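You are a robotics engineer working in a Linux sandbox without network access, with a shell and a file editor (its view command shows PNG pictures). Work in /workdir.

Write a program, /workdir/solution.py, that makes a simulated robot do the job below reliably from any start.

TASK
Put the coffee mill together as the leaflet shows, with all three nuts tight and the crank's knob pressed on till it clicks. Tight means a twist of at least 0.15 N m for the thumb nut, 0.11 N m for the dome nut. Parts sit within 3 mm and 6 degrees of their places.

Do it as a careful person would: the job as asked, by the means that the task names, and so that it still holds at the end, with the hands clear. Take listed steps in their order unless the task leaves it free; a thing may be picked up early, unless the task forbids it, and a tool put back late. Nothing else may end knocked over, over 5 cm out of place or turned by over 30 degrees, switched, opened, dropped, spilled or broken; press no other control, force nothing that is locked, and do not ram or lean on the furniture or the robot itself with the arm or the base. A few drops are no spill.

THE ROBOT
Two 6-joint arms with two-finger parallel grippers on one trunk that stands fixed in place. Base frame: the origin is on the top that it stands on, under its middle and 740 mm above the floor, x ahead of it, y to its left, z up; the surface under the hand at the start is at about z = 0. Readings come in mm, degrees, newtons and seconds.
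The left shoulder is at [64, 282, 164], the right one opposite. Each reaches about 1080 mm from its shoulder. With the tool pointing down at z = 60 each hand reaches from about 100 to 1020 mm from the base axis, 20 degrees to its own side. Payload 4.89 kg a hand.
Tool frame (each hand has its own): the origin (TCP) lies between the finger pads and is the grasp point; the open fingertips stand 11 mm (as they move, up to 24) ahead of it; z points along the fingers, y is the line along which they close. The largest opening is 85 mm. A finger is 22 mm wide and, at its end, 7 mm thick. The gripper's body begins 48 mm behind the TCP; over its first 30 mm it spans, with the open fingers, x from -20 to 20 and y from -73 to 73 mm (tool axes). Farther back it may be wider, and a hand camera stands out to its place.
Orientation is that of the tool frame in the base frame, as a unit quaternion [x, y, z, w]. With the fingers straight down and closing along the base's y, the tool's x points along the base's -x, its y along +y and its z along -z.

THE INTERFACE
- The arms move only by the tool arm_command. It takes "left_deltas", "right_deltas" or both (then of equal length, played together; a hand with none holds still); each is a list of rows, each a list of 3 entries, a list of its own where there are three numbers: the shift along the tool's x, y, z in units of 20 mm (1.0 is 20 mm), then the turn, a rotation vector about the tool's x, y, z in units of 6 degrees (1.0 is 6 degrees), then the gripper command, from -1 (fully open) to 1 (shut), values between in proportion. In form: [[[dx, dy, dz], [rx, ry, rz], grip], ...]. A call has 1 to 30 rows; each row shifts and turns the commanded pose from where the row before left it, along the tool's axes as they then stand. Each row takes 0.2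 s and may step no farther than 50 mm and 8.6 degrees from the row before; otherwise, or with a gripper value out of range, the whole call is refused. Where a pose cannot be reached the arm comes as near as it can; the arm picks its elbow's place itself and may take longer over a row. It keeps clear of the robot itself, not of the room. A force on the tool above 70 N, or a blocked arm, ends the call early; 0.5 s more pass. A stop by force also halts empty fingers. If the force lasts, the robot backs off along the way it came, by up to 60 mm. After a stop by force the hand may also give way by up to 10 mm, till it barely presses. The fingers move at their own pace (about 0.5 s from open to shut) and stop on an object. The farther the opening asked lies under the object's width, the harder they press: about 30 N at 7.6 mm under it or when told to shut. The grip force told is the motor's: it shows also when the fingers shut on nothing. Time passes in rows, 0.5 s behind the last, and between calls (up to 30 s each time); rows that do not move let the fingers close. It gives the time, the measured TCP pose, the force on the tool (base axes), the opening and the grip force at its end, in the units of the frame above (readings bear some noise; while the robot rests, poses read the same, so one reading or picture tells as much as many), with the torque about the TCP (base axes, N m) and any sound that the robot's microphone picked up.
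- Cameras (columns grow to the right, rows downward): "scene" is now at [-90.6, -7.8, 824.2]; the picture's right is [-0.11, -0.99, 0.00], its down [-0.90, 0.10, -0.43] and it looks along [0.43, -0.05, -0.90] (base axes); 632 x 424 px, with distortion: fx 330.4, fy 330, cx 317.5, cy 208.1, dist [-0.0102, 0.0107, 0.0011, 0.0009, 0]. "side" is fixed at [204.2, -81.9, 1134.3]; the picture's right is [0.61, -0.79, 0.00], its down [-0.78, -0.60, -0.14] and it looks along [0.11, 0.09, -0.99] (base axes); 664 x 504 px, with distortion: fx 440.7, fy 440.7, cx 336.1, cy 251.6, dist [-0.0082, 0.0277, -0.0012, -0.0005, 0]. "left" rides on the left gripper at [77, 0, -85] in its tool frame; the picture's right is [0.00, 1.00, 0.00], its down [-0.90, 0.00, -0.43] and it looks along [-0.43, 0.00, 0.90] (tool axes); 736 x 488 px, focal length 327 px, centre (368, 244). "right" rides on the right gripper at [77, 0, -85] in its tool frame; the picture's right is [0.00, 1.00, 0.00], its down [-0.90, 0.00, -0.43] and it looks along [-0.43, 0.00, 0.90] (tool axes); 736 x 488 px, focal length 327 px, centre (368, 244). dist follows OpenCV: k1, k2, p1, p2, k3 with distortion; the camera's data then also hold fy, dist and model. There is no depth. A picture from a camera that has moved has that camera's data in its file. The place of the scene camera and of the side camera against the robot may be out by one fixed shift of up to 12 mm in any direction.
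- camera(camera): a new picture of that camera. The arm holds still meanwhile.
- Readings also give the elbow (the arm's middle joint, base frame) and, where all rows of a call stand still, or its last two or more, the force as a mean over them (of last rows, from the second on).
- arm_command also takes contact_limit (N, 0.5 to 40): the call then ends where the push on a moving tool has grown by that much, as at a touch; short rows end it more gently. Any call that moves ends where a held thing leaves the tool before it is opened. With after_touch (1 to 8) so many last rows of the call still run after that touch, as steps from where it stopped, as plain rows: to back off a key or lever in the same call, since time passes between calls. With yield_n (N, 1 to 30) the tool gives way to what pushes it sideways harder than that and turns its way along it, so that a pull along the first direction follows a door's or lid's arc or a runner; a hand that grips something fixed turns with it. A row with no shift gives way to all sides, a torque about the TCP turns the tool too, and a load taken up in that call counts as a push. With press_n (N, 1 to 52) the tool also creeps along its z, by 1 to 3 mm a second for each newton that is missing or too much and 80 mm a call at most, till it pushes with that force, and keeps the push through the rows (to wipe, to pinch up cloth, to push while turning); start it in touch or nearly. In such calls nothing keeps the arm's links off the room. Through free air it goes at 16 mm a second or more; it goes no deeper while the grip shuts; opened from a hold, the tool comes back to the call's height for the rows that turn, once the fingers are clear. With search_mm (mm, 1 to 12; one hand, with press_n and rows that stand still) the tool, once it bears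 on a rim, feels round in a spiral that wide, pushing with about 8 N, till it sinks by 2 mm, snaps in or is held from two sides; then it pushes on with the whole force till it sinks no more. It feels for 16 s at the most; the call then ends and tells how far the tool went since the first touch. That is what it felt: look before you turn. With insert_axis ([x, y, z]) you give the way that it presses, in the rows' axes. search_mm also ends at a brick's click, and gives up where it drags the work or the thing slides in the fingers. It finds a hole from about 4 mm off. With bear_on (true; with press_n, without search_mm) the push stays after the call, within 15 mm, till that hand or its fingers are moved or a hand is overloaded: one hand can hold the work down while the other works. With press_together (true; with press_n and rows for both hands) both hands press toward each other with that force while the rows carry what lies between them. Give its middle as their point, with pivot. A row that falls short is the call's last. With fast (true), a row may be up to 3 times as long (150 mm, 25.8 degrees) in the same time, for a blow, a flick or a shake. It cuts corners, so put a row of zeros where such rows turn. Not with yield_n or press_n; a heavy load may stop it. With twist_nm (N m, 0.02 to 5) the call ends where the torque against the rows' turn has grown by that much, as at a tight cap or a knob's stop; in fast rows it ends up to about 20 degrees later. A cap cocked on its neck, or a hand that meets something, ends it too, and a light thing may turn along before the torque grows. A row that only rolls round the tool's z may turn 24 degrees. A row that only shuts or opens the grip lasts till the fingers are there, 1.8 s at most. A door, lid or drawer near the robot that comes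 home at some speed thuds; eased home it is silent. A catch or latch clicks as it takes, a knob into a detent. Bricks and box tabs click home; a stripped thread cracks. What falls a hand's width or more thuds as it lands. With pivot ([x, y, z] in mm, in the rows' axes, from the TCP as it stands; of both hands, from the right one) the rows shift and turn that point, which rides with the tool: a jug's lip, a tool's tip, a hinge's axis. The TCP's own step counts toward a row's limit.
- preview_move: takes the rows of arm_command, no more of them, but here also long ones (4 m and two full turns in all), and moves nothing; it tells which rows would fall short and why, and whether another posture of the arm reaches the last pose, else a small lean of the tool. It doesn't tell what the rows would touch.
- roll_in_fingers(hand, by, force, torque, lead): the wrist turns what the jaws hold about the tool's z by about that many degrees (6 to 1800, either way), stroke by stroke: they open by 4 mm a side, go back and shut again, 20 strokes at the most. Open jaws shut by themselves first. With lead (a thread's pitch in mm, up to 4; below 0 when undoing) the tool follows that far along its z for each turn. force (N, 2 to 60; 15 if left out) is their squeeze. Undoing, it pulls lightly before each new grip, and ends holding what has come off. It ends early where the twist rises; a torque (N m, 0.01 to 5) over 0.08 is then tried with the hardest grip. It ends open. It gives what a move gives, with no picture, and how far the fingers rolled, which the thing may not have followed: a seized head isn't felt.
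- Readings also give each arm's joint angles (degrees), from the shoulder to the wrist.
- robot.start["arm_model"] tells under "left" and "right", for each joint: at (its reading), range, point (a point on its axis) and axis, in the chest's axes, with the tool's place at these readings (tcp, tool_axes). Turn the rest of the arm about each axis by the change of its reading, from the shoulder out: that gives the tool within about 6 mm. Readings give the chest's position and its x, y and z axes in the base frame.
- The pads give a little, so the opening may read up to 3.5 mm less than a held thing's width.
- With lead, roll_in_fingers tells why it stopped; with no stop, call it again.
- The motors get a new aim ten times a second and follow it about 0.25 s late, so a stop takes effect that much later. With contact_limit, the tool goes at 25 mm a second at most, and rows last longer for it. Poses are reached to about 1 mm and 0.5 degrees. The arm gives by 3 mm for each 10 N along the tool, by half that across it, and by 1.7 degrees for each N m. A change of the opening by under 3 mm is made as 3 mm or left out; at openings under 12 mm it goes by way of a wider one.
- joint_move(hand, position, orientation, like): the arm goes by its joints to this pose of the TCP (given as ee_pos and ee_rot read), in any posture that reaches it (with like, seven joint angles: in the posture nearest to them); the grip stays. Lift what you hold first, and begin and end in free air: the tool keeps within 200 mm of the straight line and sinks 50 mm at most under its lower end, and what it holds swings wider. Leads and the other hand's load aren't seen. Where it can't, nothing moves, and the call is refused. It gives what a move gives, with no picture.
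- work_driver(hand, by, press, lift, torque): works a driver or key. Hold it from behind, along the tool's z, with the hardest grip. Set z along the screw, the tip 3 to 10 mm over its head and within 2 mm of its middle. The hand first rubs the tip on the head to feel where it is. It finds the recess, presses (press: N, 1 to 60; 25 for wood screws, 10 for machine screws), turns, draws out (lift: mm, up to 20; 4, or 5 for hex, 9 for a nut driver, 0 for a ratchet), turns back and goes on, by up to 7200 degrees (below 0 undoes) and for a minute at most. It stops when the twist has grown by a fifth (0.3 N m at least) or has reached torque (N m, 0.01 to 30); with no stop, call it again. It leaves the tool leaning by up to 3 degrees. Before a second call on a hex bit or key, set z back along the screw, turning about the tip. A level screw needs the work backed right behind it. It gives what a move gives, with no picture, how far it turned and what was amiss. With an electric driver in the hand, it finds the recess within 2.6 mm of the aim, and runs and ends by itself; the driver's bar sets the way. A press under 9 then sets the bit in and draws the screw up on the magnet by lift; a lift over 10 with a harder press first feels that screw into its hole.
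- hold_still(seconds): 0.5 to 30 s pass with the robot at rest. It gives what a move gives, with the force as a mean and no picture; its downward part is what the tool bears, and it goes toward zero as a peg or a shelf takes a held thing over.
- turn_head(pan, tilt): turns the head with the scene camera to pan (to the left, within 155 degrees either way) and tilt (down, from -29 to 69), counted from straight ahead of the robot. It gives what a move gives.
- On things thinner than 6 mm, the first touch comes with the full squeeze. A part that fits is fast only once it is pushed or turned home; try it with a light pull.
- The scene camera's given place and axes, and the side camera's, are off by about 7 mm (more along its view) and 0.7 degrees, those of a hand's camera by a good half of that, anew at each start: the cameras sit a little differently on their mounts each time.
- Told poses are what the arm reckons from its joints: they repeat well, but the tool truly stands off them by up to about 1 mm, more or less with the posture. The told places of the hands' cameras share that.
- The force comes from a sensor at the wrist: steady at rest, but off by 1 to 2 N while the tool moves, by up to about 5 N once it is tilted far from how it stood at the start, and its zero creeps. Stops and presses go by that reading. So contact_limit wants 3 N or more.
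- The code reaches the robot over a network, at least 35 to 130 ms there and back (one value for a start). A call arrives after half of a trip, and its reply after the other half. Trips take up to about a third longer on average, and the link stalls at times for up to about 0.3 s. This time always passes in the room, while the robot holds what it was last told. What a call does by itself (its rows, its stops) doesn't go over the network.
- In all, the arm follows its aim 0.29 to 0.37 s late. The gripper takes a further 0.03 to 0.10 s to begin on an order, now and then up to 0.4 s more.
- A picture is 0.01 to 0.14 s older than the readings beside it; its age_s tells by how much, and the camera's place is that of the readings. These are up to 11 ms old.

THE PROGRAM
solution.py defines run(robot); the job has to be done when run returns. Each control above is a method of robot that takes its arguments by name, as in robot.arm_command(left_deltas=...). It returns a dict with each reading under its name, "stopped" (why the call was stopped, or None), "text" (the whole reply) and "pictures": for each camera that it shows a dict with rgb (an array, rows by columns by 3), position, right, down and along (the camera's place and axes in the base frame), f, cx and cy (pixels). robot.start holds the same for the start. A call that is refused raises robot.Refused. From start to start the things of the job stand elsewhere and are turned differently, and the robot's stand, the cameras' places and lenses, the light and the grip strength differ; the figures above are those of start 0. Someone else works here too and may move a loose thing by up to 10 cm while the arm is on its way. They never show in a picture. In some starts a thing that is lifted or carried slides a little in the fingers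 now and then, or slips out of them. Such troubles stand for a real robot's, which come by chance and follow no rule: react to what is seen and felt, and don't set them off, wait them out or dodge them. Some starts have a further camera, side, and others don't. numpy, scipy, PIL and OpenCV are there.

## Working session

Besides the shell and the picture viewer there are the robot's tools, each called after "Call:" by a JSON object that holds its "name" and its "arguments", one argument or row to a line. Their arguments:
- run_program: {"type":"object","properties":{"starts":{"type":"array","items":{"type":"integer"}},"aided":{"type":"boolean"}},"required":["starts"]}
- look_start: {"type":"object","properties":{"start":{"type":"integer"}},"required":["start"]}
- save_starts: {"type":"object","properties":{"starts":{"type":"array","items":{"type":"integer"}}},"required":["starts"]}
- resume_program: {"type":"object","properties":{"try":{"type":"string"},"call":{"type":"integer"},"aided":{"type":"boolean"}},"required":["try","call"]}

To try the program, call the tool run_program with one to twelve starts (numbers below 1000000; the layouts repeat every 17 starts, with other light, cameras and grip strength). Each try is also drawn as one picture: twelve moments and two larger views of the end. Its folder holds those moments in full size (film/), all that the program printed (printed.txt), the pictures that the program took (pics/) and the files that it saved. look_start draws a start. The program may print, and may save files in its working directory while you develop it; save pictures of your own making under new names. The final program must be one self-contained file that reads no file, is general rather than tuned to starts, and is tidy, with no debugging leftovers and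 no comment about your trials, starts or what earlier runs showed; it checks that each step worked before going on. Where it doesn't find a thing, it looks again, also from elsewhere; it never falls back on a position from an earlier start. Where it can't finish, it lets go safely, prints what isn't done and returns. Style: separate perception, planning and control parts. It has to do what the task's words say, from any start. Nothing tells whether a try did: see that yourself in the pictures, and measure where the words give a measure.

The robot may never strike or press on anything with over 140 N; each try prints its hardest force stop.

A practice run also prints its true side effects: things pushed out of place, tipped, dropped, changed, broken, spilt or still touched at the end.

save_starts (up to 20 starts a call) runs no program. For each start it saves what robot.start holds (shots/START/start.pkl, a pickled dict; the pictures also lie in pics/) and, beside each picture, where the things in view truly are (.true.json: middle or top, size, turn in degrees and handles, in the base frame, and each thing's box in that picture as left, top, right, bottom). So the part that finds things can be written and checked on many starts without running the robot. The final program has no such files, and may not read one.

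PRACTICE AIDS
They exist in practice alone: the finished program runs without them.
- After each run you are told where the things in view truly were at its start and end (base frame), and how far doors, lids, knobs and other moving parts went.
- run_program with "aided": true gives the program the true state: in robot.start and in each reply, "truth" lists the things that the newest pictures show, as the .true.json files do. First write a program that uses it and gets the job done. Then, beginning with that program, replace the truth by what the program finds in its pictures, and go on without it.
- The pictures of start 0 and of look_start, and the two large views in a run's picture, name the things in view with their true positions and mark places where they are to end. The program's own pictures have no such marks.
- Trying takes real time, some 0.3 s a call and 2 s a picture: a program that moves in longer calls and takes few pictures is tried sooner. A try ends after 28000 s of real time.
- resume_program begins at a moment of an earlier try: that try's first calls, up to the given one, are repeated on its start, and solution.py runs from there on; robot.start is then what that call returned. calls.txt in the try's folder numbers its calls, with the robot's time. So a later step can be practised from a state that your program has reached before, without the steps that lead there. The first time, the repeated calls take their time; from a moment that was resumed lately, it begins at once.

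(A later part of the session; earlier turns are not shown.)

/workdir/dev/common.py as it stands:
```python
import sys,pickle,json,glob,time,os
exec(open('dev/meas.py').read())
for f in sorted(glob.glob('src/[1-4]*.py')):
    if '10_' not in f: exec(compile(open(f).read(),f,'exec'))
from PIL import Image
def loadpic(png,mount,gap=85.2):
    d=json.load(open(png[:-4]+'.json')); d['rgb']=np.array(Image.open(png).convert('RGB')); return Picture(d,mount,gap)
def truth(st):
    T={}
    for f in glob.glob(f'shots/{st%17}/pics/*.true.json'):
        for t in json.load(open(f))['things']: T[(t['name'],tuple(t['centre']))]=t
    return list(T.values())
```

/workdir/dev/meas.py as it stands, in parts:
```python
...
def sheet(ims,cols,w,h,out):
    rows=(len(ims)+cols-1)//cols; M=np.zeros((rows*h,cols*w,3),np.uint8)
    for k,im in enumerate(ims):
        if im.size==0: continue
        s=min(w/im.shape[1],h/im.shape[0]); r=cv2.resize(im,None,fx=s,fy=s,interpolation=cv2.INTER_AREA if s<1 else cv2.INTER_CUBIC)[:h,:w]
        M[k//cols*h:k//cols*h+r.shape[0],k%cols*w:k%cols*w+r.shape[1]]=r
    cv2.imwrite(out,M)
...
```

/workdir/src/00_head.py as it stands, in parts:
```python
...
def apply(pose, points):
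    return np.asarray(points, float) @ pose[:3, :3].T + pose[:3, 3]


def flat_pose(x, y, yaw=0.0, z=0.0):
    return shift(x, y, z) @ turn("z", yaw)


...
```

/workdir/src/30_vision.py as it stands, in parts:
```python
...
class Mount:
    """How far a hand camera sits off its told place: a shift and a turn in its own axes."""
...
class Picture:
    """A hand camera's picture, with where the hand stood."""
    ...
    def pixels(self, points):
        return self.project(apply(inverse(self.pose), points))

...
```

```bash
cd /workdir; cat dev/meas.py dev/m_case.py dev/m_parts.py dev/exp2.py; ls start0/pics shots/0/pics; cat shots/0/pics/*scene*.true.json | head -c 5000
```

```text
# offline measuring tool: bundle adjustment of shape parameters / poses / camera mounts
import sys,pickle,json,glob
for f in ('src/00_head.py','src/10_solids.py'): exec(open(f).read())
CAM=np.eye(4); CAM[:3,0]=[0,1,0]; CAM[:3,2]=unit(np.array([-0.4305,0,0.9026])); CAM[:3,1]=np.cross(CAM[:3,2],CAM[:3,0]); CAM[:3,3]=[77,0,-85]
def campose(p):
    C=np.eye(4); C[:3,0],C[:3,1],C[:3,2],C[:3,3]=p['right'],p['down'],p['along'],p['position']
    u,_,v=np.linalg.svd(C[:3,:3]); C[:3,:3]=u@v; return C
def proj(C,P,f=327.2,c=(367.5,243.5)):
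    q=apply(inverse(C),P); return q[...,:2]/q[...,2:]*f+c
def ray(C,uv,f=327.2,c=(367.5,243.5)):
    return unit(C[:3,:3]@np.r_[(np.array(uv)-c)/f,1])
def overlay(rgb,C,items,scale=3,crop=None,rot=True):
    im=cv2.resize(rgb,None,fx=scale,fy=scale,interpolation=cv2.INTER_CUBIC)[...,::-1].copy()
    allp=[]
    for S,P in items:
        pts,_=S.edges(apply(inverse(P),C[:3,3])); uv=(proj(C,apply(P,pts))+0.5)*scale-0.5; allp.append(uv)
        for u in uv: cv2.circle(im,(int(round(u[0])),int(round(u[1]))),1,(0,255,0),-1)
    if crop:
        uv=np.vstack(allp); a=np.maximum(uv.min(0)-crop,0).astype(int); b=(uv.max(0)+crop).astype(int); im=im[a[1]:b[1],a[0]:b[0]]
    return im[::-1,::-1].copy() if rot else im
def sheet(ims,cols,w,h,out):
    rows=(len(ims)+cols-1)//cols; M=np.zeros((rows*h,cols*w,3),np.uint8)
    for k,im in enumerate(ims):
        if im.size==0: continue
        s=min(w/im.shape[1],h/im.shape[0]); r=cv2.resize(im,None,fx=s,fy=s,interpolation=cv2.INTER_AREA if s<1 else cv2.INTER_CUBIC)[:h,:w]
        M[k//cols*h:k//cols*h+r.shape[0],k%cols*w:k%cols*w+r.shape[1]]=r
    cv2.imwrite(out,M)
def matches(img,C,P,T,R):
    uv=proj(C,P); t=unit(proj(C,P+0.5*T)-uv); n=np.c_[-t[:,1],t[:,0]]
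    off=np.arange(-R-1,R+1.01,0.5)
    g=(uv[:,None]+off[None,:,None]*n[:,None]).astype(np.float32)
    prof=sum(cv2.remap(img,(g[...,0]+k*t[:,None,0]).astype(np.float32),(g[...,1]+k*t[:,None,1]).astype(np.float32),cv2.INTER_LINEAR,borderMode=cv2.BORDER_REPLICATE) for k in (-1.,0.,1.))/3
    d=np.linalg.norm(prof[:,2:]-prof[:,:-2],axis=2); o=off[1:-1]
    pk=(d[:,1:-1]>=d[:,2:])&(d[:,1:-1]>=d[:,:-2])
    sc=np.where(pk,np.sqrt(d[:,1:-1])*np.exp(-0.5*(o[1:-1]/(0.7*R))**2),0); k=sc.argmax(1)+1; i=np.arange(len(k))
    a,b,c=d[i,k-1],d[i,k],d[i,k+1]; sub=0.5*(a-c)/np.minimum(a-2*b+c,-1e-6)
    ok=(sc.max(1)>0)&(uv>3).all(1)&(uv<[732,484]).all(1)
    w=np.where(ok,b/(b+8),0)*(b>3)
    return uv+(o[k]+0.5*np.clip(sub,-1,1))[:,None]*n,n,w
def smooth(rgb): return cv2.GaussianBlur(rgb.astype(np.float32),(0,0),0.7)
def raw(S,eye):
    s=[c for b in S.bodies+S.cuts+S.inserts for c in b.creases(S.spacing)]+[f for b in S.bodies+S.inserts for f in b.flanks(eye,S.spacing)]
    return np.vstack([a for a,b in s]),np.vstack([b for a,b in s])
def fingermask(uv):
    u=np.abs(uv[:,0]-368); v=uv[:,1]
    return ((v>280)&(u>95)&(u<175+(v-280)*1.3))|(v>425)
def bundle(build,params,free,views,pose,mounts,radii=(12,8,6,4,3,2,2,1.5),pose_free=(0,1,5),mount_free=True,perview=0.0,verbose=True):
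    """views: list of (rgb, told camera pose, mount key, pose key); pose: dict key->4x4; mounts: dict key->6 vector"""
    params=dict(params); imgs=[smooth(v[0]) for v in views]; pv=np.zeros((len(views),6)); pose=dict(pose)
    mk=list(mounts); pk=list(pose)
    for R in radii:
        S=build(**params); pert=[build(**{**params,k:params[k]+1e-3}) for k in free]
        data=[]
        for i,(rgb,C0,m,p) in enumerate(views):
            C=C0@twist(mounts[m])@twist(pv[i]); P=pose[p]; eye=apply(inverse(P),C[:3,3])
            pts,tan=raw(S,eye); keep=np.abs(S.distance(pts))<0.02; keep[keep]=~S.hides(pts[keep],eye)
            D=[]
            for Sp in pert:
                q=raw(Sp,eye)[0]; D.append(((q-pts)/1e-3)[keep] if q.shape==pts.shape and np.abs(q-pts).max()<0.05 else np.zeros((keep.sum(),3)))
            pts,tan=pts[keep],tan[keep]
            tg,n,w=matches(imgs[i],C,apply(P,pts),tan@P[:3,:3].T,R); w=w*~fingermask(tg)
            data.append((pts,np.array(D).reshape(len(free),len(pts),3),tg,n,w))
        nf=len(free); npf=len(pose_free)
        def unpack(x):
            a=nf; Ps={}
            for k in pk:
                d=np.zeros(6); d[list(pose_free)]=x[a:a+npf]; a+=npf; Ps[k]=shift(*d[:3])@pose[k]@twist(np.r_[0,0,0,d[3:]])
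            Ms={}
            for k in mk:
                Ms[k]=mounts[k]+(x[a:a+6] if mount_free else 0); a+=6*mount_free
            V=pv+(x[a:].reshape(-1,6) if perview else 0)
            return Ps,Ms,V
        def res(x,full=False):
            Ps,Ms,V=unpack(x); out=[]
            for i,((rgb,C0,m,p),(pts,D,tg,n,w)) in enumerate(zip(views,data)):
                uv=proj(C0@twist(Ms[m])@twist(V[i]),apply(Ps[p],pts+np.tensordot(x[:nf],D,1)))
                out.append(((uv-tg)*n).sum(1)*w)
            if full: return out
            r=np.concatenate(out); s=0.15*R; r=np.sign(r)*np.sqrt(np.log1p((r/s)**2))*s
            pri=[x[:nf]*0.3]+[Ms[k]*[.1,.1,.1,1,1,1] for k in mk]
            if perview: pri.append((V*[1,1,1,5,5,5]).ravel()/perview)
            return np.concatenate([r]+pri)
        x=least_squares(res,np.zeros(nf+npf*len(pk)+6*len(mk)*mount_free+(6*len(views) if perview else 0)),max_nfev=8,diff_step=None).x
        rr=res(x,True); pose,mounts,pv=unpack(x)
        for k,d in zip(free,x): params[k]+=d
    if verbose:
        print({k:round(float(params[k]),2) for k in free}); print('mounts',{k:np.round(v,2).tolist() for k,v in mounts.items()})
        print('poses',{k:(v[:3,3].round(2).tolist(),round(yaw_of(v),2)) for k,v in pose.items()}); print('med res',[round(float(np.median(np.abs(r[r!=0]))),2) for r in rr])
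        if perview: print(pv.round(2))
    cams=[v[1]@twist(mounts[v[2]])@twist(pv[i]) for i,v in enumerate(views)]
    return params,pose,mounts,cams
exec(open('dev/meas.py').read())
S=pickle.load(open('runs/007_start7/shots.pkl','rb'))[:9]
def case(H,a,t,b,tb,w,px,pr,ph,sr,rh,dh,r2,ow,oh,zb,rb,pinr,pinh,sh):
    return Solid([Block((-a,-a,H-t),(a,a,H)),Block((-b,-b,0),(b,b,tb)),Block((-w,-w,tb),(w,w,H-t))]+[Turned([(H,pr),(ph,pr),(ph,sr),(sh-1,sr),(sh,sr-1)],x,smooth=(3,)) for x in (-px,px)],
      [Turned([(40,r2),(H-dh,r2),(H-dh,rh),(H,rh)]),Block((-ow,-w,tb),(ow,50,oh))],[Turned([(zb-2,rb),(zb,rb),(zb,pinr),(pinh-2,pinr),(pinh,1)])])
p=dict(H=86.,a=66.,t=10.,b=66.,tb=9.,w=58.,px=55.,pr=5.,ph=130.,sr=3.,rh=28.,dh=6.,r2=21.,ow=47.,oh=52.,zb=58.,rb=13.,pinr=2.5,pinh=66.,sh=148.)
views=[(s['pic']['rgb'],campose(s['pic']),'r','c') for s in S]
p,P,M,cams=bundle(case,p,['H','px'],views,{'c':flat_pose(259,-37,-81)},{'r':np.zeros(6)},radii=(14,10,8,6,4))
p,P,M,cams=bundle(case,p,list(p),views,P,M,radii=(6,5,4,3,3,2))
p,P,M,cams=bundle(case,p,[k for k in p if k!='a'],views,P,M,radii=(3,2,2,1.5,1.5),perview=0.5)
sheet([overlay(S[i]['pic']['rgb'],cams[i],[(case(**p),P['c'])],3,40) for i in (8,5,6,7)],2,900,750,'v/a.png')
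pickle.dump((p,P,M,cams),open('v/case7.pkl','wb'))
exec(open('dev/common.py').read())
fs=sorted(f for f in glob.glob('runs/004_start5/pics/*.png') if '/000_' not in f)
M={'left':Mount(),'right':Mount()}
P=[loadpic(f,M['left' if 'left' in f else 'right']) for f in fs]
for h in M: calibrate_on_fingers([p for p in P if p.mount is M[h]][::2]); print(h,M[h].error.round(2))
def drawer(a,yf,tf,hf,b,yb,hb,t,kz,kr,ky,nr,fl):
    K=shift(0,yf,kz)@turn('x',90)
    return Solid([Block((-a,yf,0),(a,yf+tf,hf)),Block((-b,yf+tf,0),(b,yb,hb)),Turned([(0,nr),(ky,nr),(ky,kr),(66+yf,kr)],pose=K)],[Block((-b+t,yf+tf+t,fl),(b-t,yb-t,hb))])
def ring(r,h,r1,r2,z2): return Solid([Turned([(0,r),(h,r)])],[Turned([(0,r2),(z2,r2),(h,r1)])],spacing=1.5)
def hopper(r0,z1,r2,z2,r3,h,t,t3): return Solid([Turned([(0,r0),(z1,r0),(z2,r2),(h,r3)],smooth=(2,))],[Turned([(0,r0-t),(z1,r0-t),(z2,r2-t),(h,r3-t3)],smooth=(2,))],spacing=2)
def bridge(a,b,h,r,r2,x): return Solid([Block((-a,-b,0),(a,b,h))],[Turned([(0,r),(h,r)])]+[Turned([(0,r2),(h,r2)],s*x) for s in (-1,1)],spacing=1.5)
def tube(r,h,ri): return Solid([Turned([(0,r),(h,r)])],[Turned([(0,ri),(h,ri)])],spacing=1.)
def crank(r,h,L,r2,h2,b,z0,z1,q,pr,ph):
    return Solid([Turned([(0,r),(h,r)]),Turned([(0,r2),(h2,r2),(h2,pr),(ph-1.5,pr),(ph,pr-1.5)],L,smooth=(3,)),Block((0,-b,z0),(L,b,z1))],[Block((-q,-q,0),(q,q,h))],spacing=1.2)
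def dome(r,z1,r2,z2,r3,z3,r4): return Solid([Turned([(0,r),(z1,r),(z2,r2),(z3,r3),(20,r4)],smooth=(1,2,3))],spacing=1)
def knob(r0,z1,r2,z2,r3,z3,r4,z4,r5,zc,tilt,ri): 
    K=shift(0,0,zc)@turn('y',tilt)@shift(z=-21)
    return Solid([Turned([(0,r0),(z1,r0),(z2,r2),(z3,r3),(z4,r4),(42,r5)],pose=K,smooth=(2,3,4))],[Turned([(0,ri),(18,ri)],pose=K)],spacing=1.2)
jobs={'drawer':(drawer,dict(a=52.,yf=-44.,tf=7.,hf=45.,b=47.,yb=66.,hb=40.,t=5.,kz=22.,kr=9.,ky=11.,nr=4.,fl=4.),3,flat_pose(81,187,47)),
'ring':(ring,dict(r=27.,h=20.,r1=22.,r2=12.,z2=3.),9,flat_pose(234,-341)),
'hopper':(hopper,dict(r0=27.,z1=10.,r2=42.,z2=26.,r3=47.,h=40.,t=3.,t3=3.),12,flat_pose(386,-177)),
'bridge':(bridge,dict(a=67.,b=12.,h=9.,r=6.6,r2=3.8,x=55.),15,flat_pose(496,263,63)),
'bush':(tube,dict(r=12.,h=9.,ri=6.5),18,flat_pose(374,123)),
'wheel':(tube,dict(r=20.,h=8.,ri=6.5),21,flat_pose(198,-75)),
'crank':(crank,dict(r=12.,h=10.,L=86.,r2=9.,h2=10.,b=7.,z0=1.,z1=9.,q=4.3,pr=4.,ph=26.),24,flat_pose(321,233,74)@shift(-41.5)),
'nut':(tube,dict(r=12.,h=14.,ri=3.5),30,flat_pose(223,10)),
'dome':(dome,dict(r=13.,z1=9.,r2=11.5,z2=14.,r3=8.,z3=18.,r4=3.),33,flat_pose(224,-160)),
'knob':(knob,dict(r0=11.,z1=18.,r2=15.,z2=23.,r3=16.,z3=30.,r4=14.,z4=37.,r5=10.,zc=15.,tilt=80.,ri=4.),36,flat_pose(478,-320,-63))}
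ims=[]
for name in sys.argv[1:] or jobs:
    b,p,i,pose=jobs[name]; print('==',name)
    views=[(q.rgb,q.pose,'m','c') for q in P[i:i+3]]
    pf=(0,1,5) if name in('drawer','bridge','crank','knob') else (0,1)
    p,Q,_,cams=bundle(b,p,[],views,{'c':pose},{'m':np.zeros(6)},radii=(8,6,4),mount_free=False,pose_free=pf,verbose=False)
    p,Q,_,cams=bundle(b,p,list(p),views,Q,{'m':np.zeros(6)},radii=(7,6,5,4,3,2,2),mount_free=False,pose_free=pf)
    ims+=[overlay(P[i+k].rgb,cams[k],[(b(**p),Q['c'])],3 if name in('drawer','hopper') else 5,20) for k in (0,2)]
sheet(ims,4,470,400,'v/a.png')
def both(robot,L,R,pl,pr):
    a,b=between(L.aim,pl,48,8.3),between(R.aim,pr,48,8.3)
    n=max(len(a),len(b)); a+=[pl]*(n-len(a)); b+=[pr]*(n-len(b))
    kw={}
    for arm,path in ((L,a),(R,b)):
        rows=[]
        for p in path:
            t=untwist(inverse(arm.aim)@p); arm.aim=p; rows.append([list(t[:3]/20),list(t[3:]/6),-1.0])
        kw[arm.hand+'_deltas']=rows
    r=robot.arm_command(**kw); L.note(r); R.note(r)
    for arm in (L,R):
        e=untwist(inverse(arm.aim)@arm.pose)
        if np.linalg.norm(e[:3])>2: print('SHORT',arm.hand,e.round(1),r['text'][-400:]); arm.aim=arm.pose.copy()
def run(robot):
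    t0=time.time(); print('T0',time.strftime('%H:%M:%S'))
    L,R=Arm(robot,'left'),Arm(robot,'right')
    for (l,r) in ((([470,330,330],0,-8),([470,-330,330],0,-8)),
                  (([330,300,330],0,-25),([330,-300,330],0,-25)),
                  (([300,30,330],-20,-22),([400,-400,330],-20,-15)),
                  (([420,330,330],20,-15),([450,-30,330],20,-10))):
        both(robot,L,R,tool_pose(*l),tool_pose(*r)); L.shot('survey'); R.shot('survey')
    pickle.dump(L.shots+R.shots,open('shots.pkl','wb'))
    print('T1',time.strftime('%H:%M:%S'))
shots/0/pics:
000_left.json
000_left.png
000_left.true.json
000_right.json
000_right.png
000_right.true.json
000_scene.json
000_scene.png
000_scene.true.json
000_side.json
000_side.png
000_side.true.json

start0/pics:
000_left.json
000_left.png
000_right.json
000_right.png
000_scene.json
000_scene.png
000_side.json
000_side.png
{"time_s": 0.0, "things": [{"name": "coffee mill case", "centre": [254.0, 8.0, 74.0], "size": [132.0, 132.0, 148.0], "yaw": -93.0, "tilt": 0, "foot_top_z": [0.0, 148.0], "box": [266, 189, 322, 253]}, {"name": "grounds drawer", "centre": [187.0, 174.0, 23.0], "size": [104.0, 132.0, 45.0], "yaw": 173.0, "tilt": 0, "foot_top_z": [0.0, 45.0], "box": [203, 234, 259, 279]}, {"name": "burr shaft", "centre": [227.0, -297.0, 58.0], "size": [34.0, 34.0, 117.0], "yaw": -33.0, "tilt": 0, "foot_top_z": [0.0, 117.0], "box": [402, 205, 422, 231]}, {"name": "ring burr", "centre": [193.0, -399.0, 10.0], "size": [54.0, 54.0, 20.0], "yaw": -124.0, "tilt": 0, "foot_top_z": [0.0, 20.0], "box": [439, 220, 462, 241]}, {"name": "copper hopper", "centre": [200.0, -177.0, 20.0], "size": [94.0, 92.0, 40.0], "yaw": -120.0, "tilt": 0, "foot_top_z": [0.0, 40.0], "box": [350, 216, 388, 252]}, {"name": "mill bridge", "centre": [290.0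, 375.0, 5.0], "size": [134.0, 24.0, 9.0], "yaw": -177.0, "tilt": 0, "foot_top_z": [0.0, 9.0], "box": [150, 207, 163, 254]}, {"name": "nylon bush", "centre": [190.0, 358.0, 5.0], "size": [24.0, 24.0, 9.0], "yaw": 119.0, "tilt": 0, "foot_top_z": [0.0, 9.0]}, {"name": "setting wheel", "centre": [355.0, -335.0, 4.0], "size": [42.0, 40.0, 8.0], "yaw": -175.0, "tilt": 0, "foot_top_z": [0.0, 8.0], "box": [403, 175, 419, 189]}, {"name": "mill crank", "centre": [131.0, 1.0, 13.0], "size": [107.0, 24.0, 26.0], "yaw": 87.0, "tilt": 0, "foot_top_z": [0.0, 26.0], "box": [280, 266, 323, 277]}, {"name": "thumb nut", "centre": [365.0, 263.0, 7.0], "size": [24.0, 24.0, 14.0], "yaw": -144.0, "tilt": 0, "foot_top_z": [0.0, 14.0], "box": [195, 195, 204, 205]}, {"name": "thumb nut", "centre": [314.0, 159.0, 7.0], "size": [24.0, 24.0, 14.0], "yaw": -19.0, "tilt": 0, "foot_top_z": [0.0, 14.0], "box": [233, 208, 242, 217]}, {"name": "dome nut", "centre": [369.0, -246.0, 10.0], "size": [26.0, 26.0, 20.0], "yaw": 171.0, "tilt": 0, "foot_top_z": [0.0, 20.0], "box": [375, 176, 384, 186]}, {"name": "crank knob", "centre": [324.0, -187.0, 15.0], "size": [32.0, 32.0, 42.0], "yaw": 84.0, "tilt": 80, "foot_top_z": [-4.0, 34.0], "box": [355, 189, 370, 201]}, {"name": "mill leaflet", "centre": [561.0, 9.0, 133.0], "size": [420.0, 193.0, 265.0], "yaw": -93.0, "tilt": 0, "foot_top_z": [0.0, 265.0], "box": [189, 47, 362, 165]}, {"name": "spacer sleeve", "centre": [395.0, 535.0, 22.0], "size": [26.0, 26.0, 44.0], "yaw": 90.0, "tilt": 0, "foot_top_z": [0.0, 44.0], "box": [88, 190, 108, 206]}, {"name": "espresso coffee pod", "centre": [295.0, 483.0, 22.0], "size": [49.0, 48.0, 44.0], "yaw": -64.0, "tilt": 0, "foot_top_z": [0.0, 44.0], "box": [97, 217, 123, 239]}]}
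```

View /workdir/start0/pics/000_scene.png

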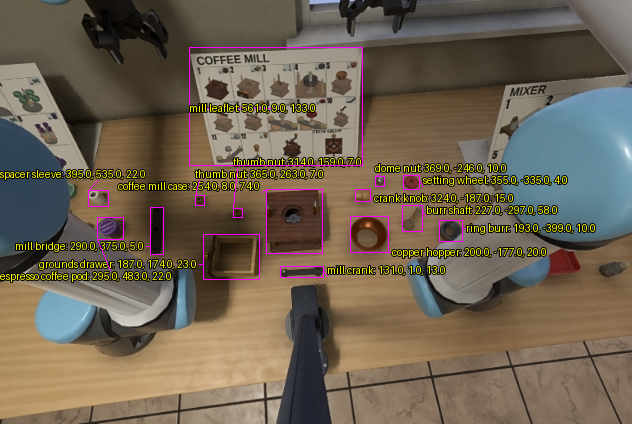

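```bash
cd /workdir; ls v | head -50; ls runs; ls runs/00[1-3]*/pics | head -40
```

```text
a.png
b.png
c0.png
c1.png
c10.png
c11.png
c12.png
c13.png
c14.png
c15.png
c16.png
c17.png
c18.png
c19.png
c2.png
c20.png
c21.png
c22.png
c23.png
c24.png
c25.png
c26.png
c27.png
c28.png
c29.png
c3.png
c30.png
c31.png
c32.png
c33.png
c34.png
c35.png
c36.png
c37.png
c38.png
c4.png
c5.png
c6.png
c7.png
c8.png
c9.png
case7.pkl
f0.png
f1.png
f10.png
f11.png
f12.png
f13.png
f14.png
f15.png
002_start7
003_start7
004_start5
005_start5
006_start7
007_start7
008_start0
008_start1
008_start2
008_start3
008_start4
008_start6
008_start8
008_start9
runs/002_start7/pics:
000_left.json
000_left.png
000_right.json
000_right.png
000_scene.json
000_scene.png
000_side.json
000_side.png

runs/003_start7/pics:
000_left.json
000_left.png
000_right.json
000_right.png
000_scene.json
000_scene.png
000_side.json
000_side.png
003_right.json
003_right.png
006_right.json
006_right.png
008_right.json
008_right.png
010_right.json
010_right.png
012_right.json
012_right.png
015_right.json
015_right.png
```

```bash
cd /workdir; ls v | tail -40; python3 tools_mont.py v/a.png 3 1 runs/003_start7/pics/0{03,06,08,10,12,15}_right.png; cat tools_mont.py
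```

```text
f37.png
f38.png
f4.png
f5.png
f6.png
f7.png
f8.png
f9.png
l0.png
l1.png
l2.png
l3.png
l4.png
l5.png
s0.png
s00.png
s01.png
s02.png
s03.png
s04.png
s05.png
s06.png
s07.png
s1.png
s10.png
s11.png
s12.png
s13.png
s14.png
s15.png
s16.png
s17.png
s2.png
s3.png
s4.png
s5.png
s6.png
s7.png
s8.png
s9.png
import sys
from PIL import Image
def mont(paths,cols,out,scale=1.0):
    ims=[Image.open(p).convert('RGB') for p in paths]
    w=int(max(i.width for i in ims)*scale);h=int(max(i.height for i in ims)*scale)
    rows=(len(ims)+cols-1)//cols
    M=Image.new('RGB',(w*cols,h*rows))
    for k,i in enumerate(ims):
        M.paste(i.resize((int(i.width*scale),int(i.height*scale)),Image.LANCZOS),((k%cols)*w,(k//cols)*h))
    M.save(out)
if __name__=='__main__':
    mont(sys.argv[4:],int(sys.argv[2]),sys.argv[1],float(sys.argv[3]))
```

View /workdir/v/a.png

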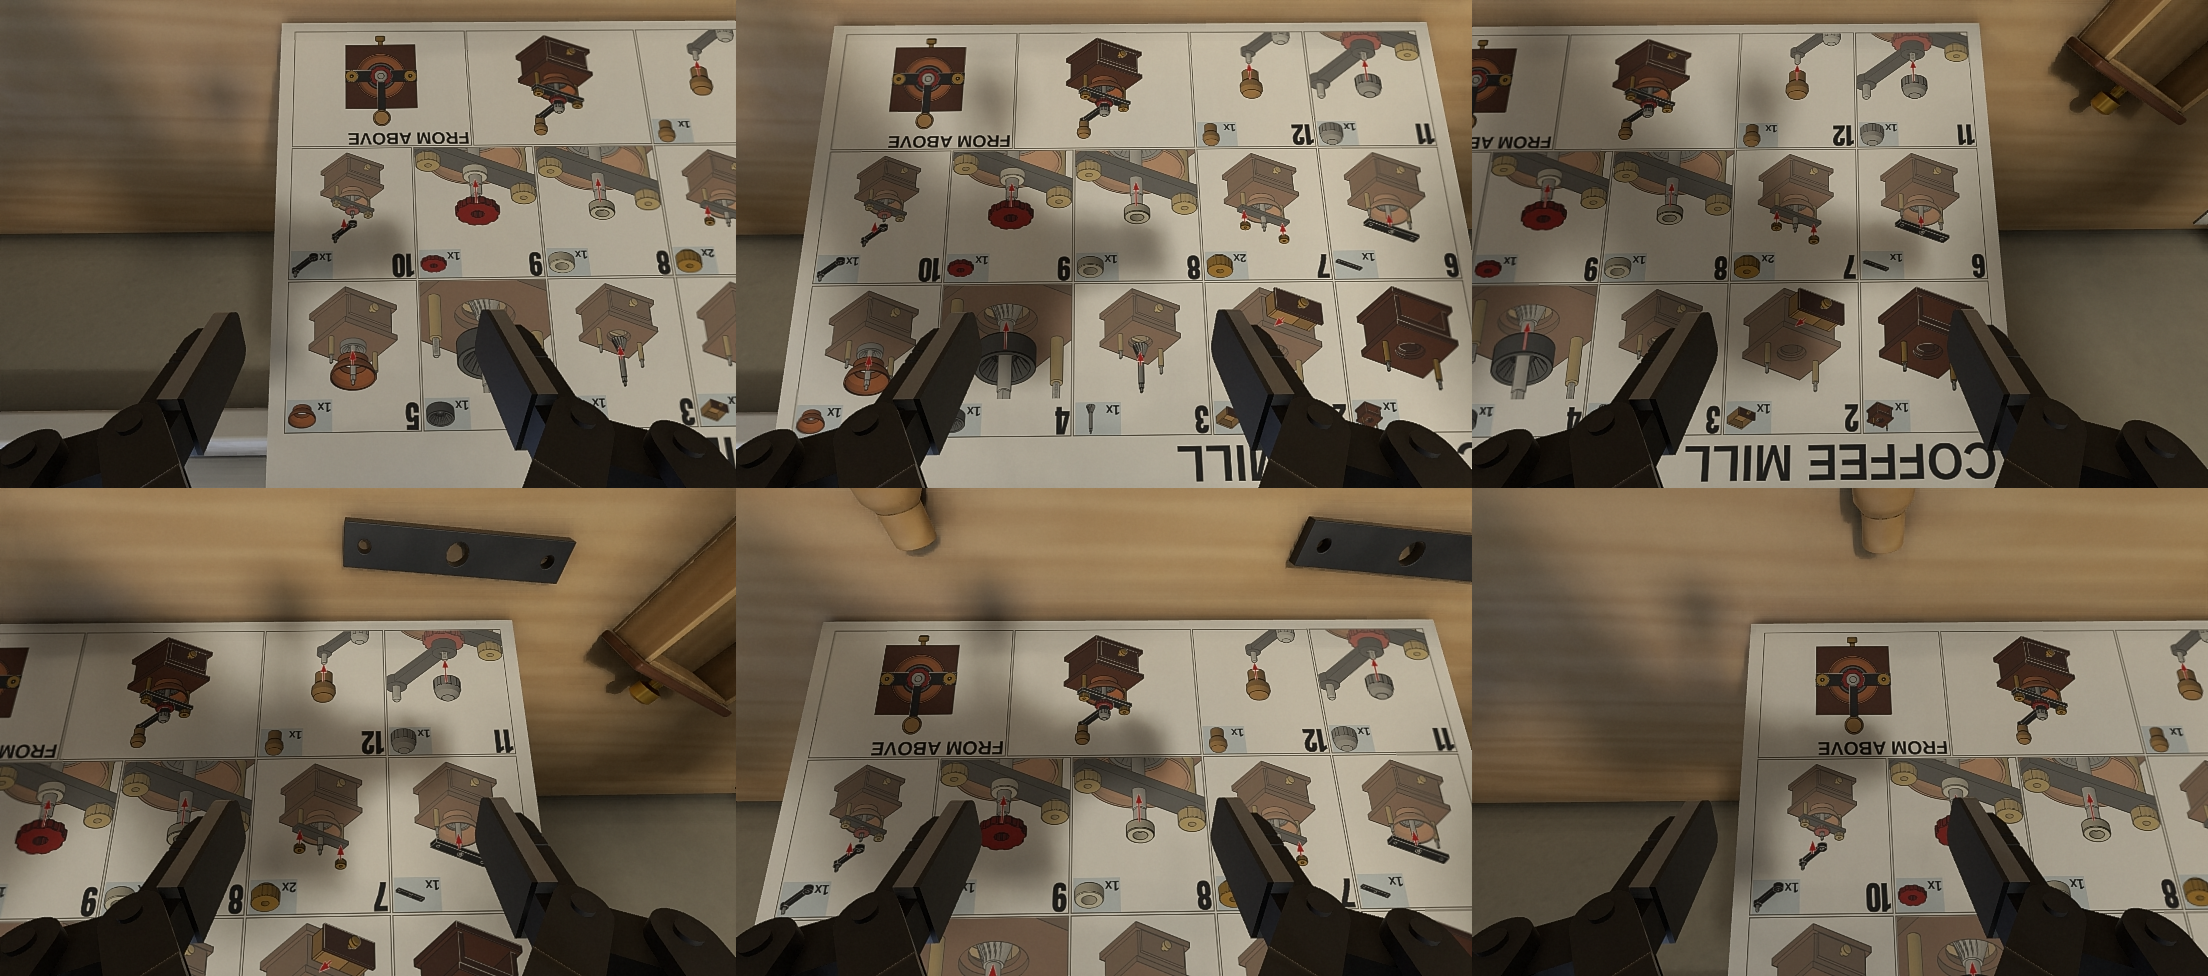

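```bash
cd /workdir; cat > dev/layouts.py <<'EOF'
exec(open('dev/common.py').read())
JOB={'coffee mill case':'CASE','grounds drawer':'drw','burr shaft':'sh','ring burr':'ring','copper hopper':'hop','mill bridge':'br','nylon bush':'bu','setting wheel':'wh','mill crank':'cr','thumb nut':'n','dome nut':'do','crank knob':'kn'}
ims=[]
for st in range(17):
    T=truth(st); im=np.full((400,640,3),255,np.uint8)
    px=lambda p:(int(320-p[1]*0.45),int(360-p[0]*0.45))
    for y in (420,-420): cv2.circle(im,px((60,y)),34,(200,150,50),2)
    cv2.circle(im,px((0,0)),25,(200,150,50),2)
    for t in T:
        c=t['centre']; s=list(t['size'])
        if t['tilt']>45: s=[s[2],s[1],s[0]]
        P=flat_pose(c[0],c[1],t['yaw']); R=apply(P,[(a*s[0]/2,b*s[1]/2,0) for a,b in((1,1),(1,-1),(-1,-1),(-1,1))])
        col=(0,120,0) if t['name'] in JOB else (0,0,220)
        cv2.polylines(im,[np.array([px(p) for p in R])],True,col,1)
        cv2.putText(im,JOB.get(t['name'],str(int(t['foot_top_z'][1]))),px(c),0,0.4,col,1)
        if t['name']=='coffee mill case':
            R=apply(P,[(52,-66,0),(52,-200,0),(-52,-200,0),(-52,-66,0)]); cv2.polylines(im,[np.array([px(p) for p in R])],True,(255,0,255),1)
            print(st,c[:2],t['yaw'],end='; ')
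    cv2.putText(im,str(st),(5,20),0,0.7,(0,0,0),2); cv2.rectangle(im,(0,0),(639,399),(0,0,0),1); ims.append(im)
sheet(ims[:9],3,640,400,'v/a.png'); sheet(ims[9:],3,640,400,'v/b.png')
EOF
python3 dev/layouts.py
```

```text
0 [254.0, 8.0] -93.0; 1 [333.0, -72.0] -97.0; 2 [412.0, -80.0] -1.0; 3 [346.0, 45.0] -99.0; 4 [238.0, -101.0] 112.0; 5 [346.0, -7.0] 57.0; 6 [405.0, 19.0] -75.0; 7 [259.0, -37.0] -81.0; 8 [321.0, -197.0] -38.0; 9 [326.0, -39.0] 90.0; 10 [168.0, -68.0] -2.0; 11 [330.0, -40.0] -90.0; 12 [418.0, -52.0] 101.0; 13 [264.0, -35.0] 92.0; 14 [274.0, 35.0] 6.0; 15 [265.0, -157.0] -94.0; 16 [259.0, -27.0] 84.0; 
```

View /workdir/v/a.png

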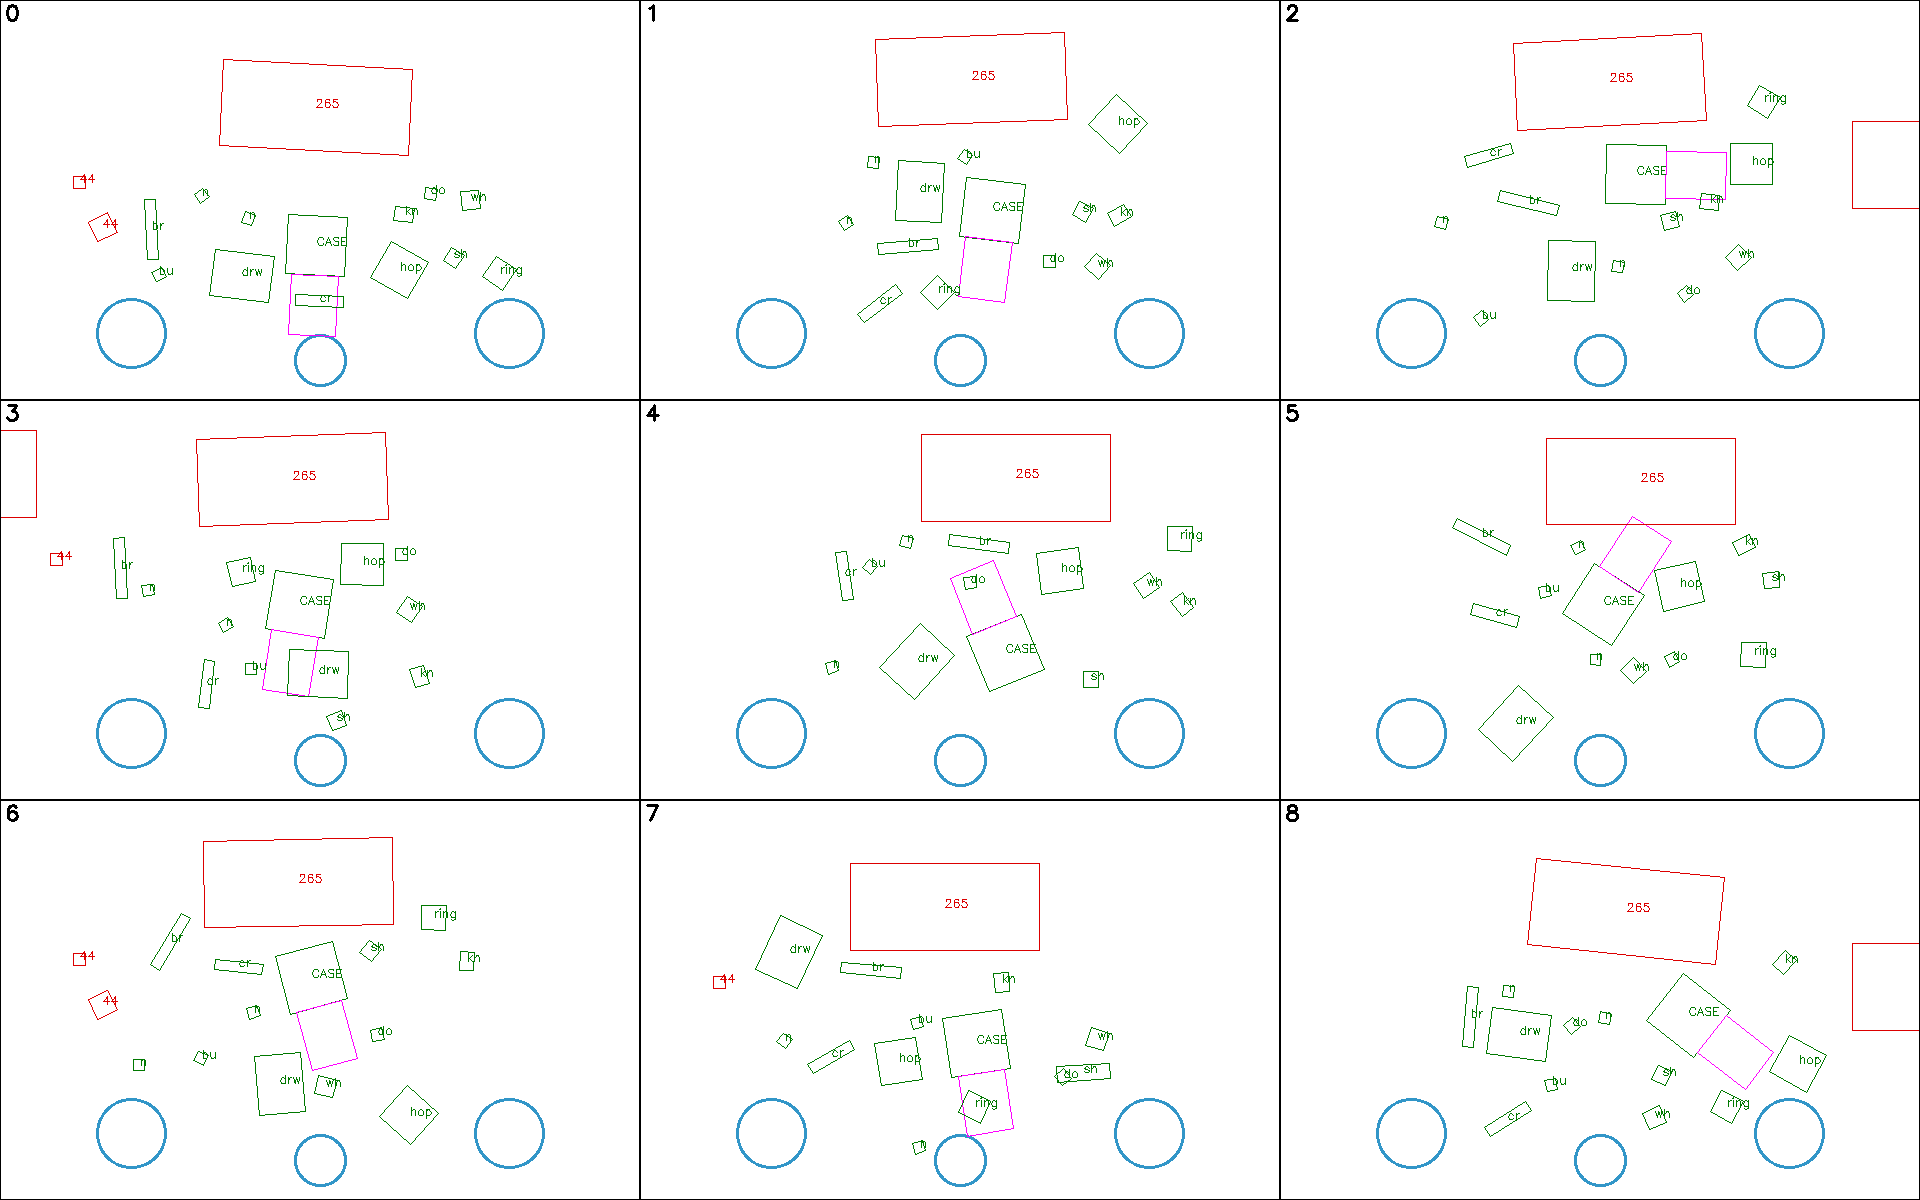

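View /workdir/v/b.png

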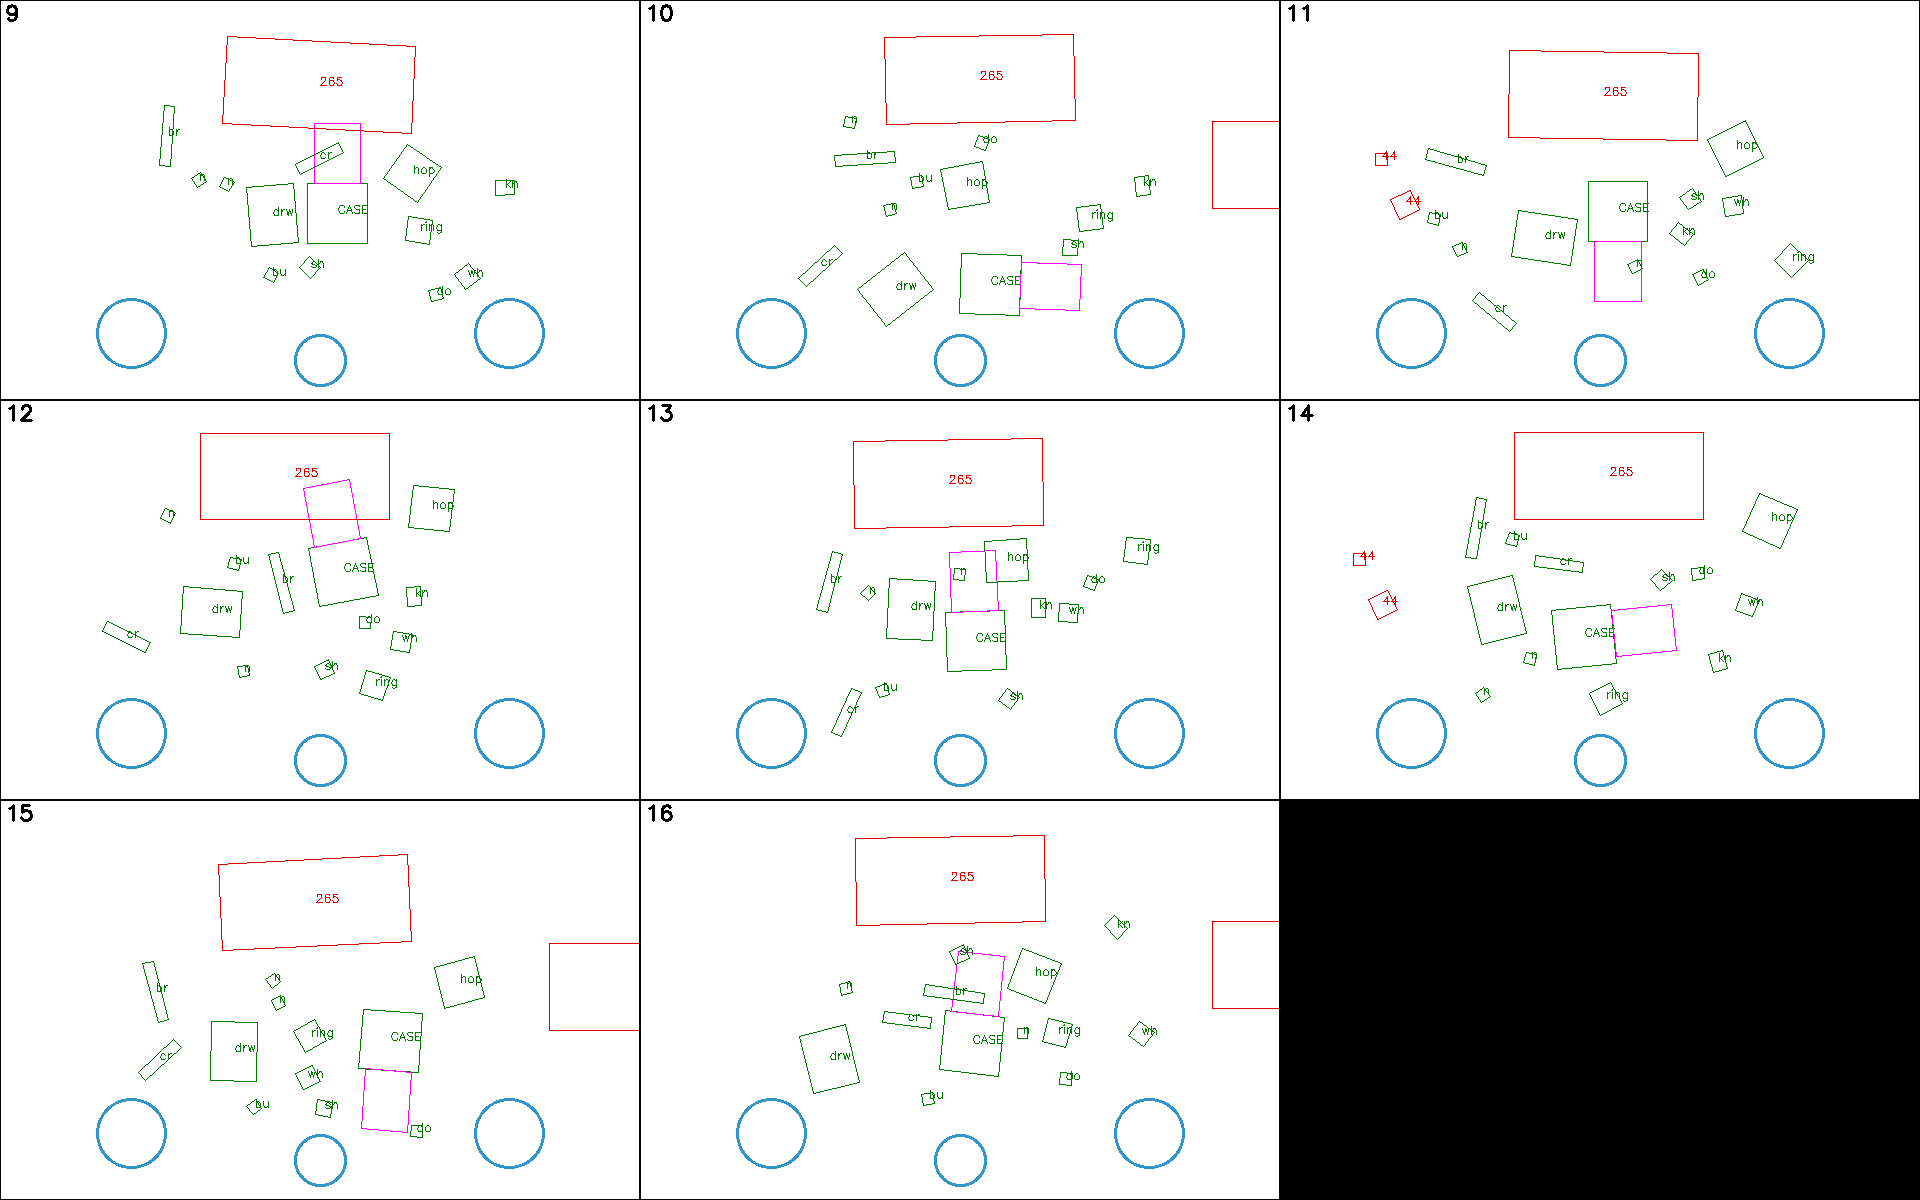

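```bash
cd /workdir
python3 - <<'EOF'
exec(open('dev/common.py').read())
S=pickle.load(open('runs/007_start7/shots.pkl','rb'))
print([s['tag'] for s in S])
ims=[]
def crop(p,pts,m=15):
    uv=p.pixels(np.array(pts,float)); a=np.maximum(uv.min(0)-m,0).astype(int); b=(uv.max(0)+m).astype(int)
    return p.rgb[a[1]:b[1],a[0]:b[0],::-1][::-1,::-1].copy()
box=lambda c,s:[np.array(c)+np.array(k)*s for k in itertools.product((-.5,.5),repeat=3)]
for s in S:
    p=Picture(s['pic'],Mount(),85); im=crop(p,box((195,-273,15),(40,125,30)))
    print(s['tag'],im.shape)
    if im.size and min(im.shape[:2])>80 and len(ims)<3: ims.append(im)
fs=sorted(f for f in glob.glob('runs/004_start5/pics/*.png') if '/000_' not in f)
t=[t for t in truth(5) if t['name']=='burr shaft'][0]
for f in fs[6:9]: ims.append(crop(loadpic(f,Mount()),box(t['centre'],(34,34,117))))
sheet(ims,3,600,560,'v/a.png'); print(t,[t for t in truth(7) if t['name'] in('burr shaft','dome nut')])
EOF
```

```text
['case', 'case', 'case', 'case', 'case', 'case', 'case', 'front', 'hole', 'grip', 'grip', 'grip', 'grip', 'grip', 'grip']
case (135, 91, 3)
case (169, 137, 3)
case (90, 178, 3)
case (478, 223, 3)
case (105, 171, 3)
case (223, 251, 3)
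case (389, 166, 3)
front (58, 59, 3)
hole (109, 124, 3)
grip (0, 64, 3)
grip (0, 64, 3)
grip (0, 64, 3)
grip (0, 64, 3)
grip (0, 64, 3)
grip (0, 64, 3)
{'name': 'burr shaft', 'centre': [399.0, -381.0, 58.0], 'size': [34.0, 34.0, 117.0], 'yaw': -173.0, 'tilt': 0, 'foot_top_z': [0.0, 117.0]} [{'name': 'burr shaft', 'centre': [194.0, -274.0, 10.0], 'size': [34.0, 34.0, 117.0], 'yaw': 94.0, 'tilt': 96, 'foot_top_z': [-18.0, 38.0]}, {'name': 'dome nut', 'centre': [184.0, -229.0, 10.0], 'size': [26.0, 26.0, 20.0], 'yaw': -141.0, 'tilt': 0, 'foot_top_z': [0.0, 20.0]}]
```

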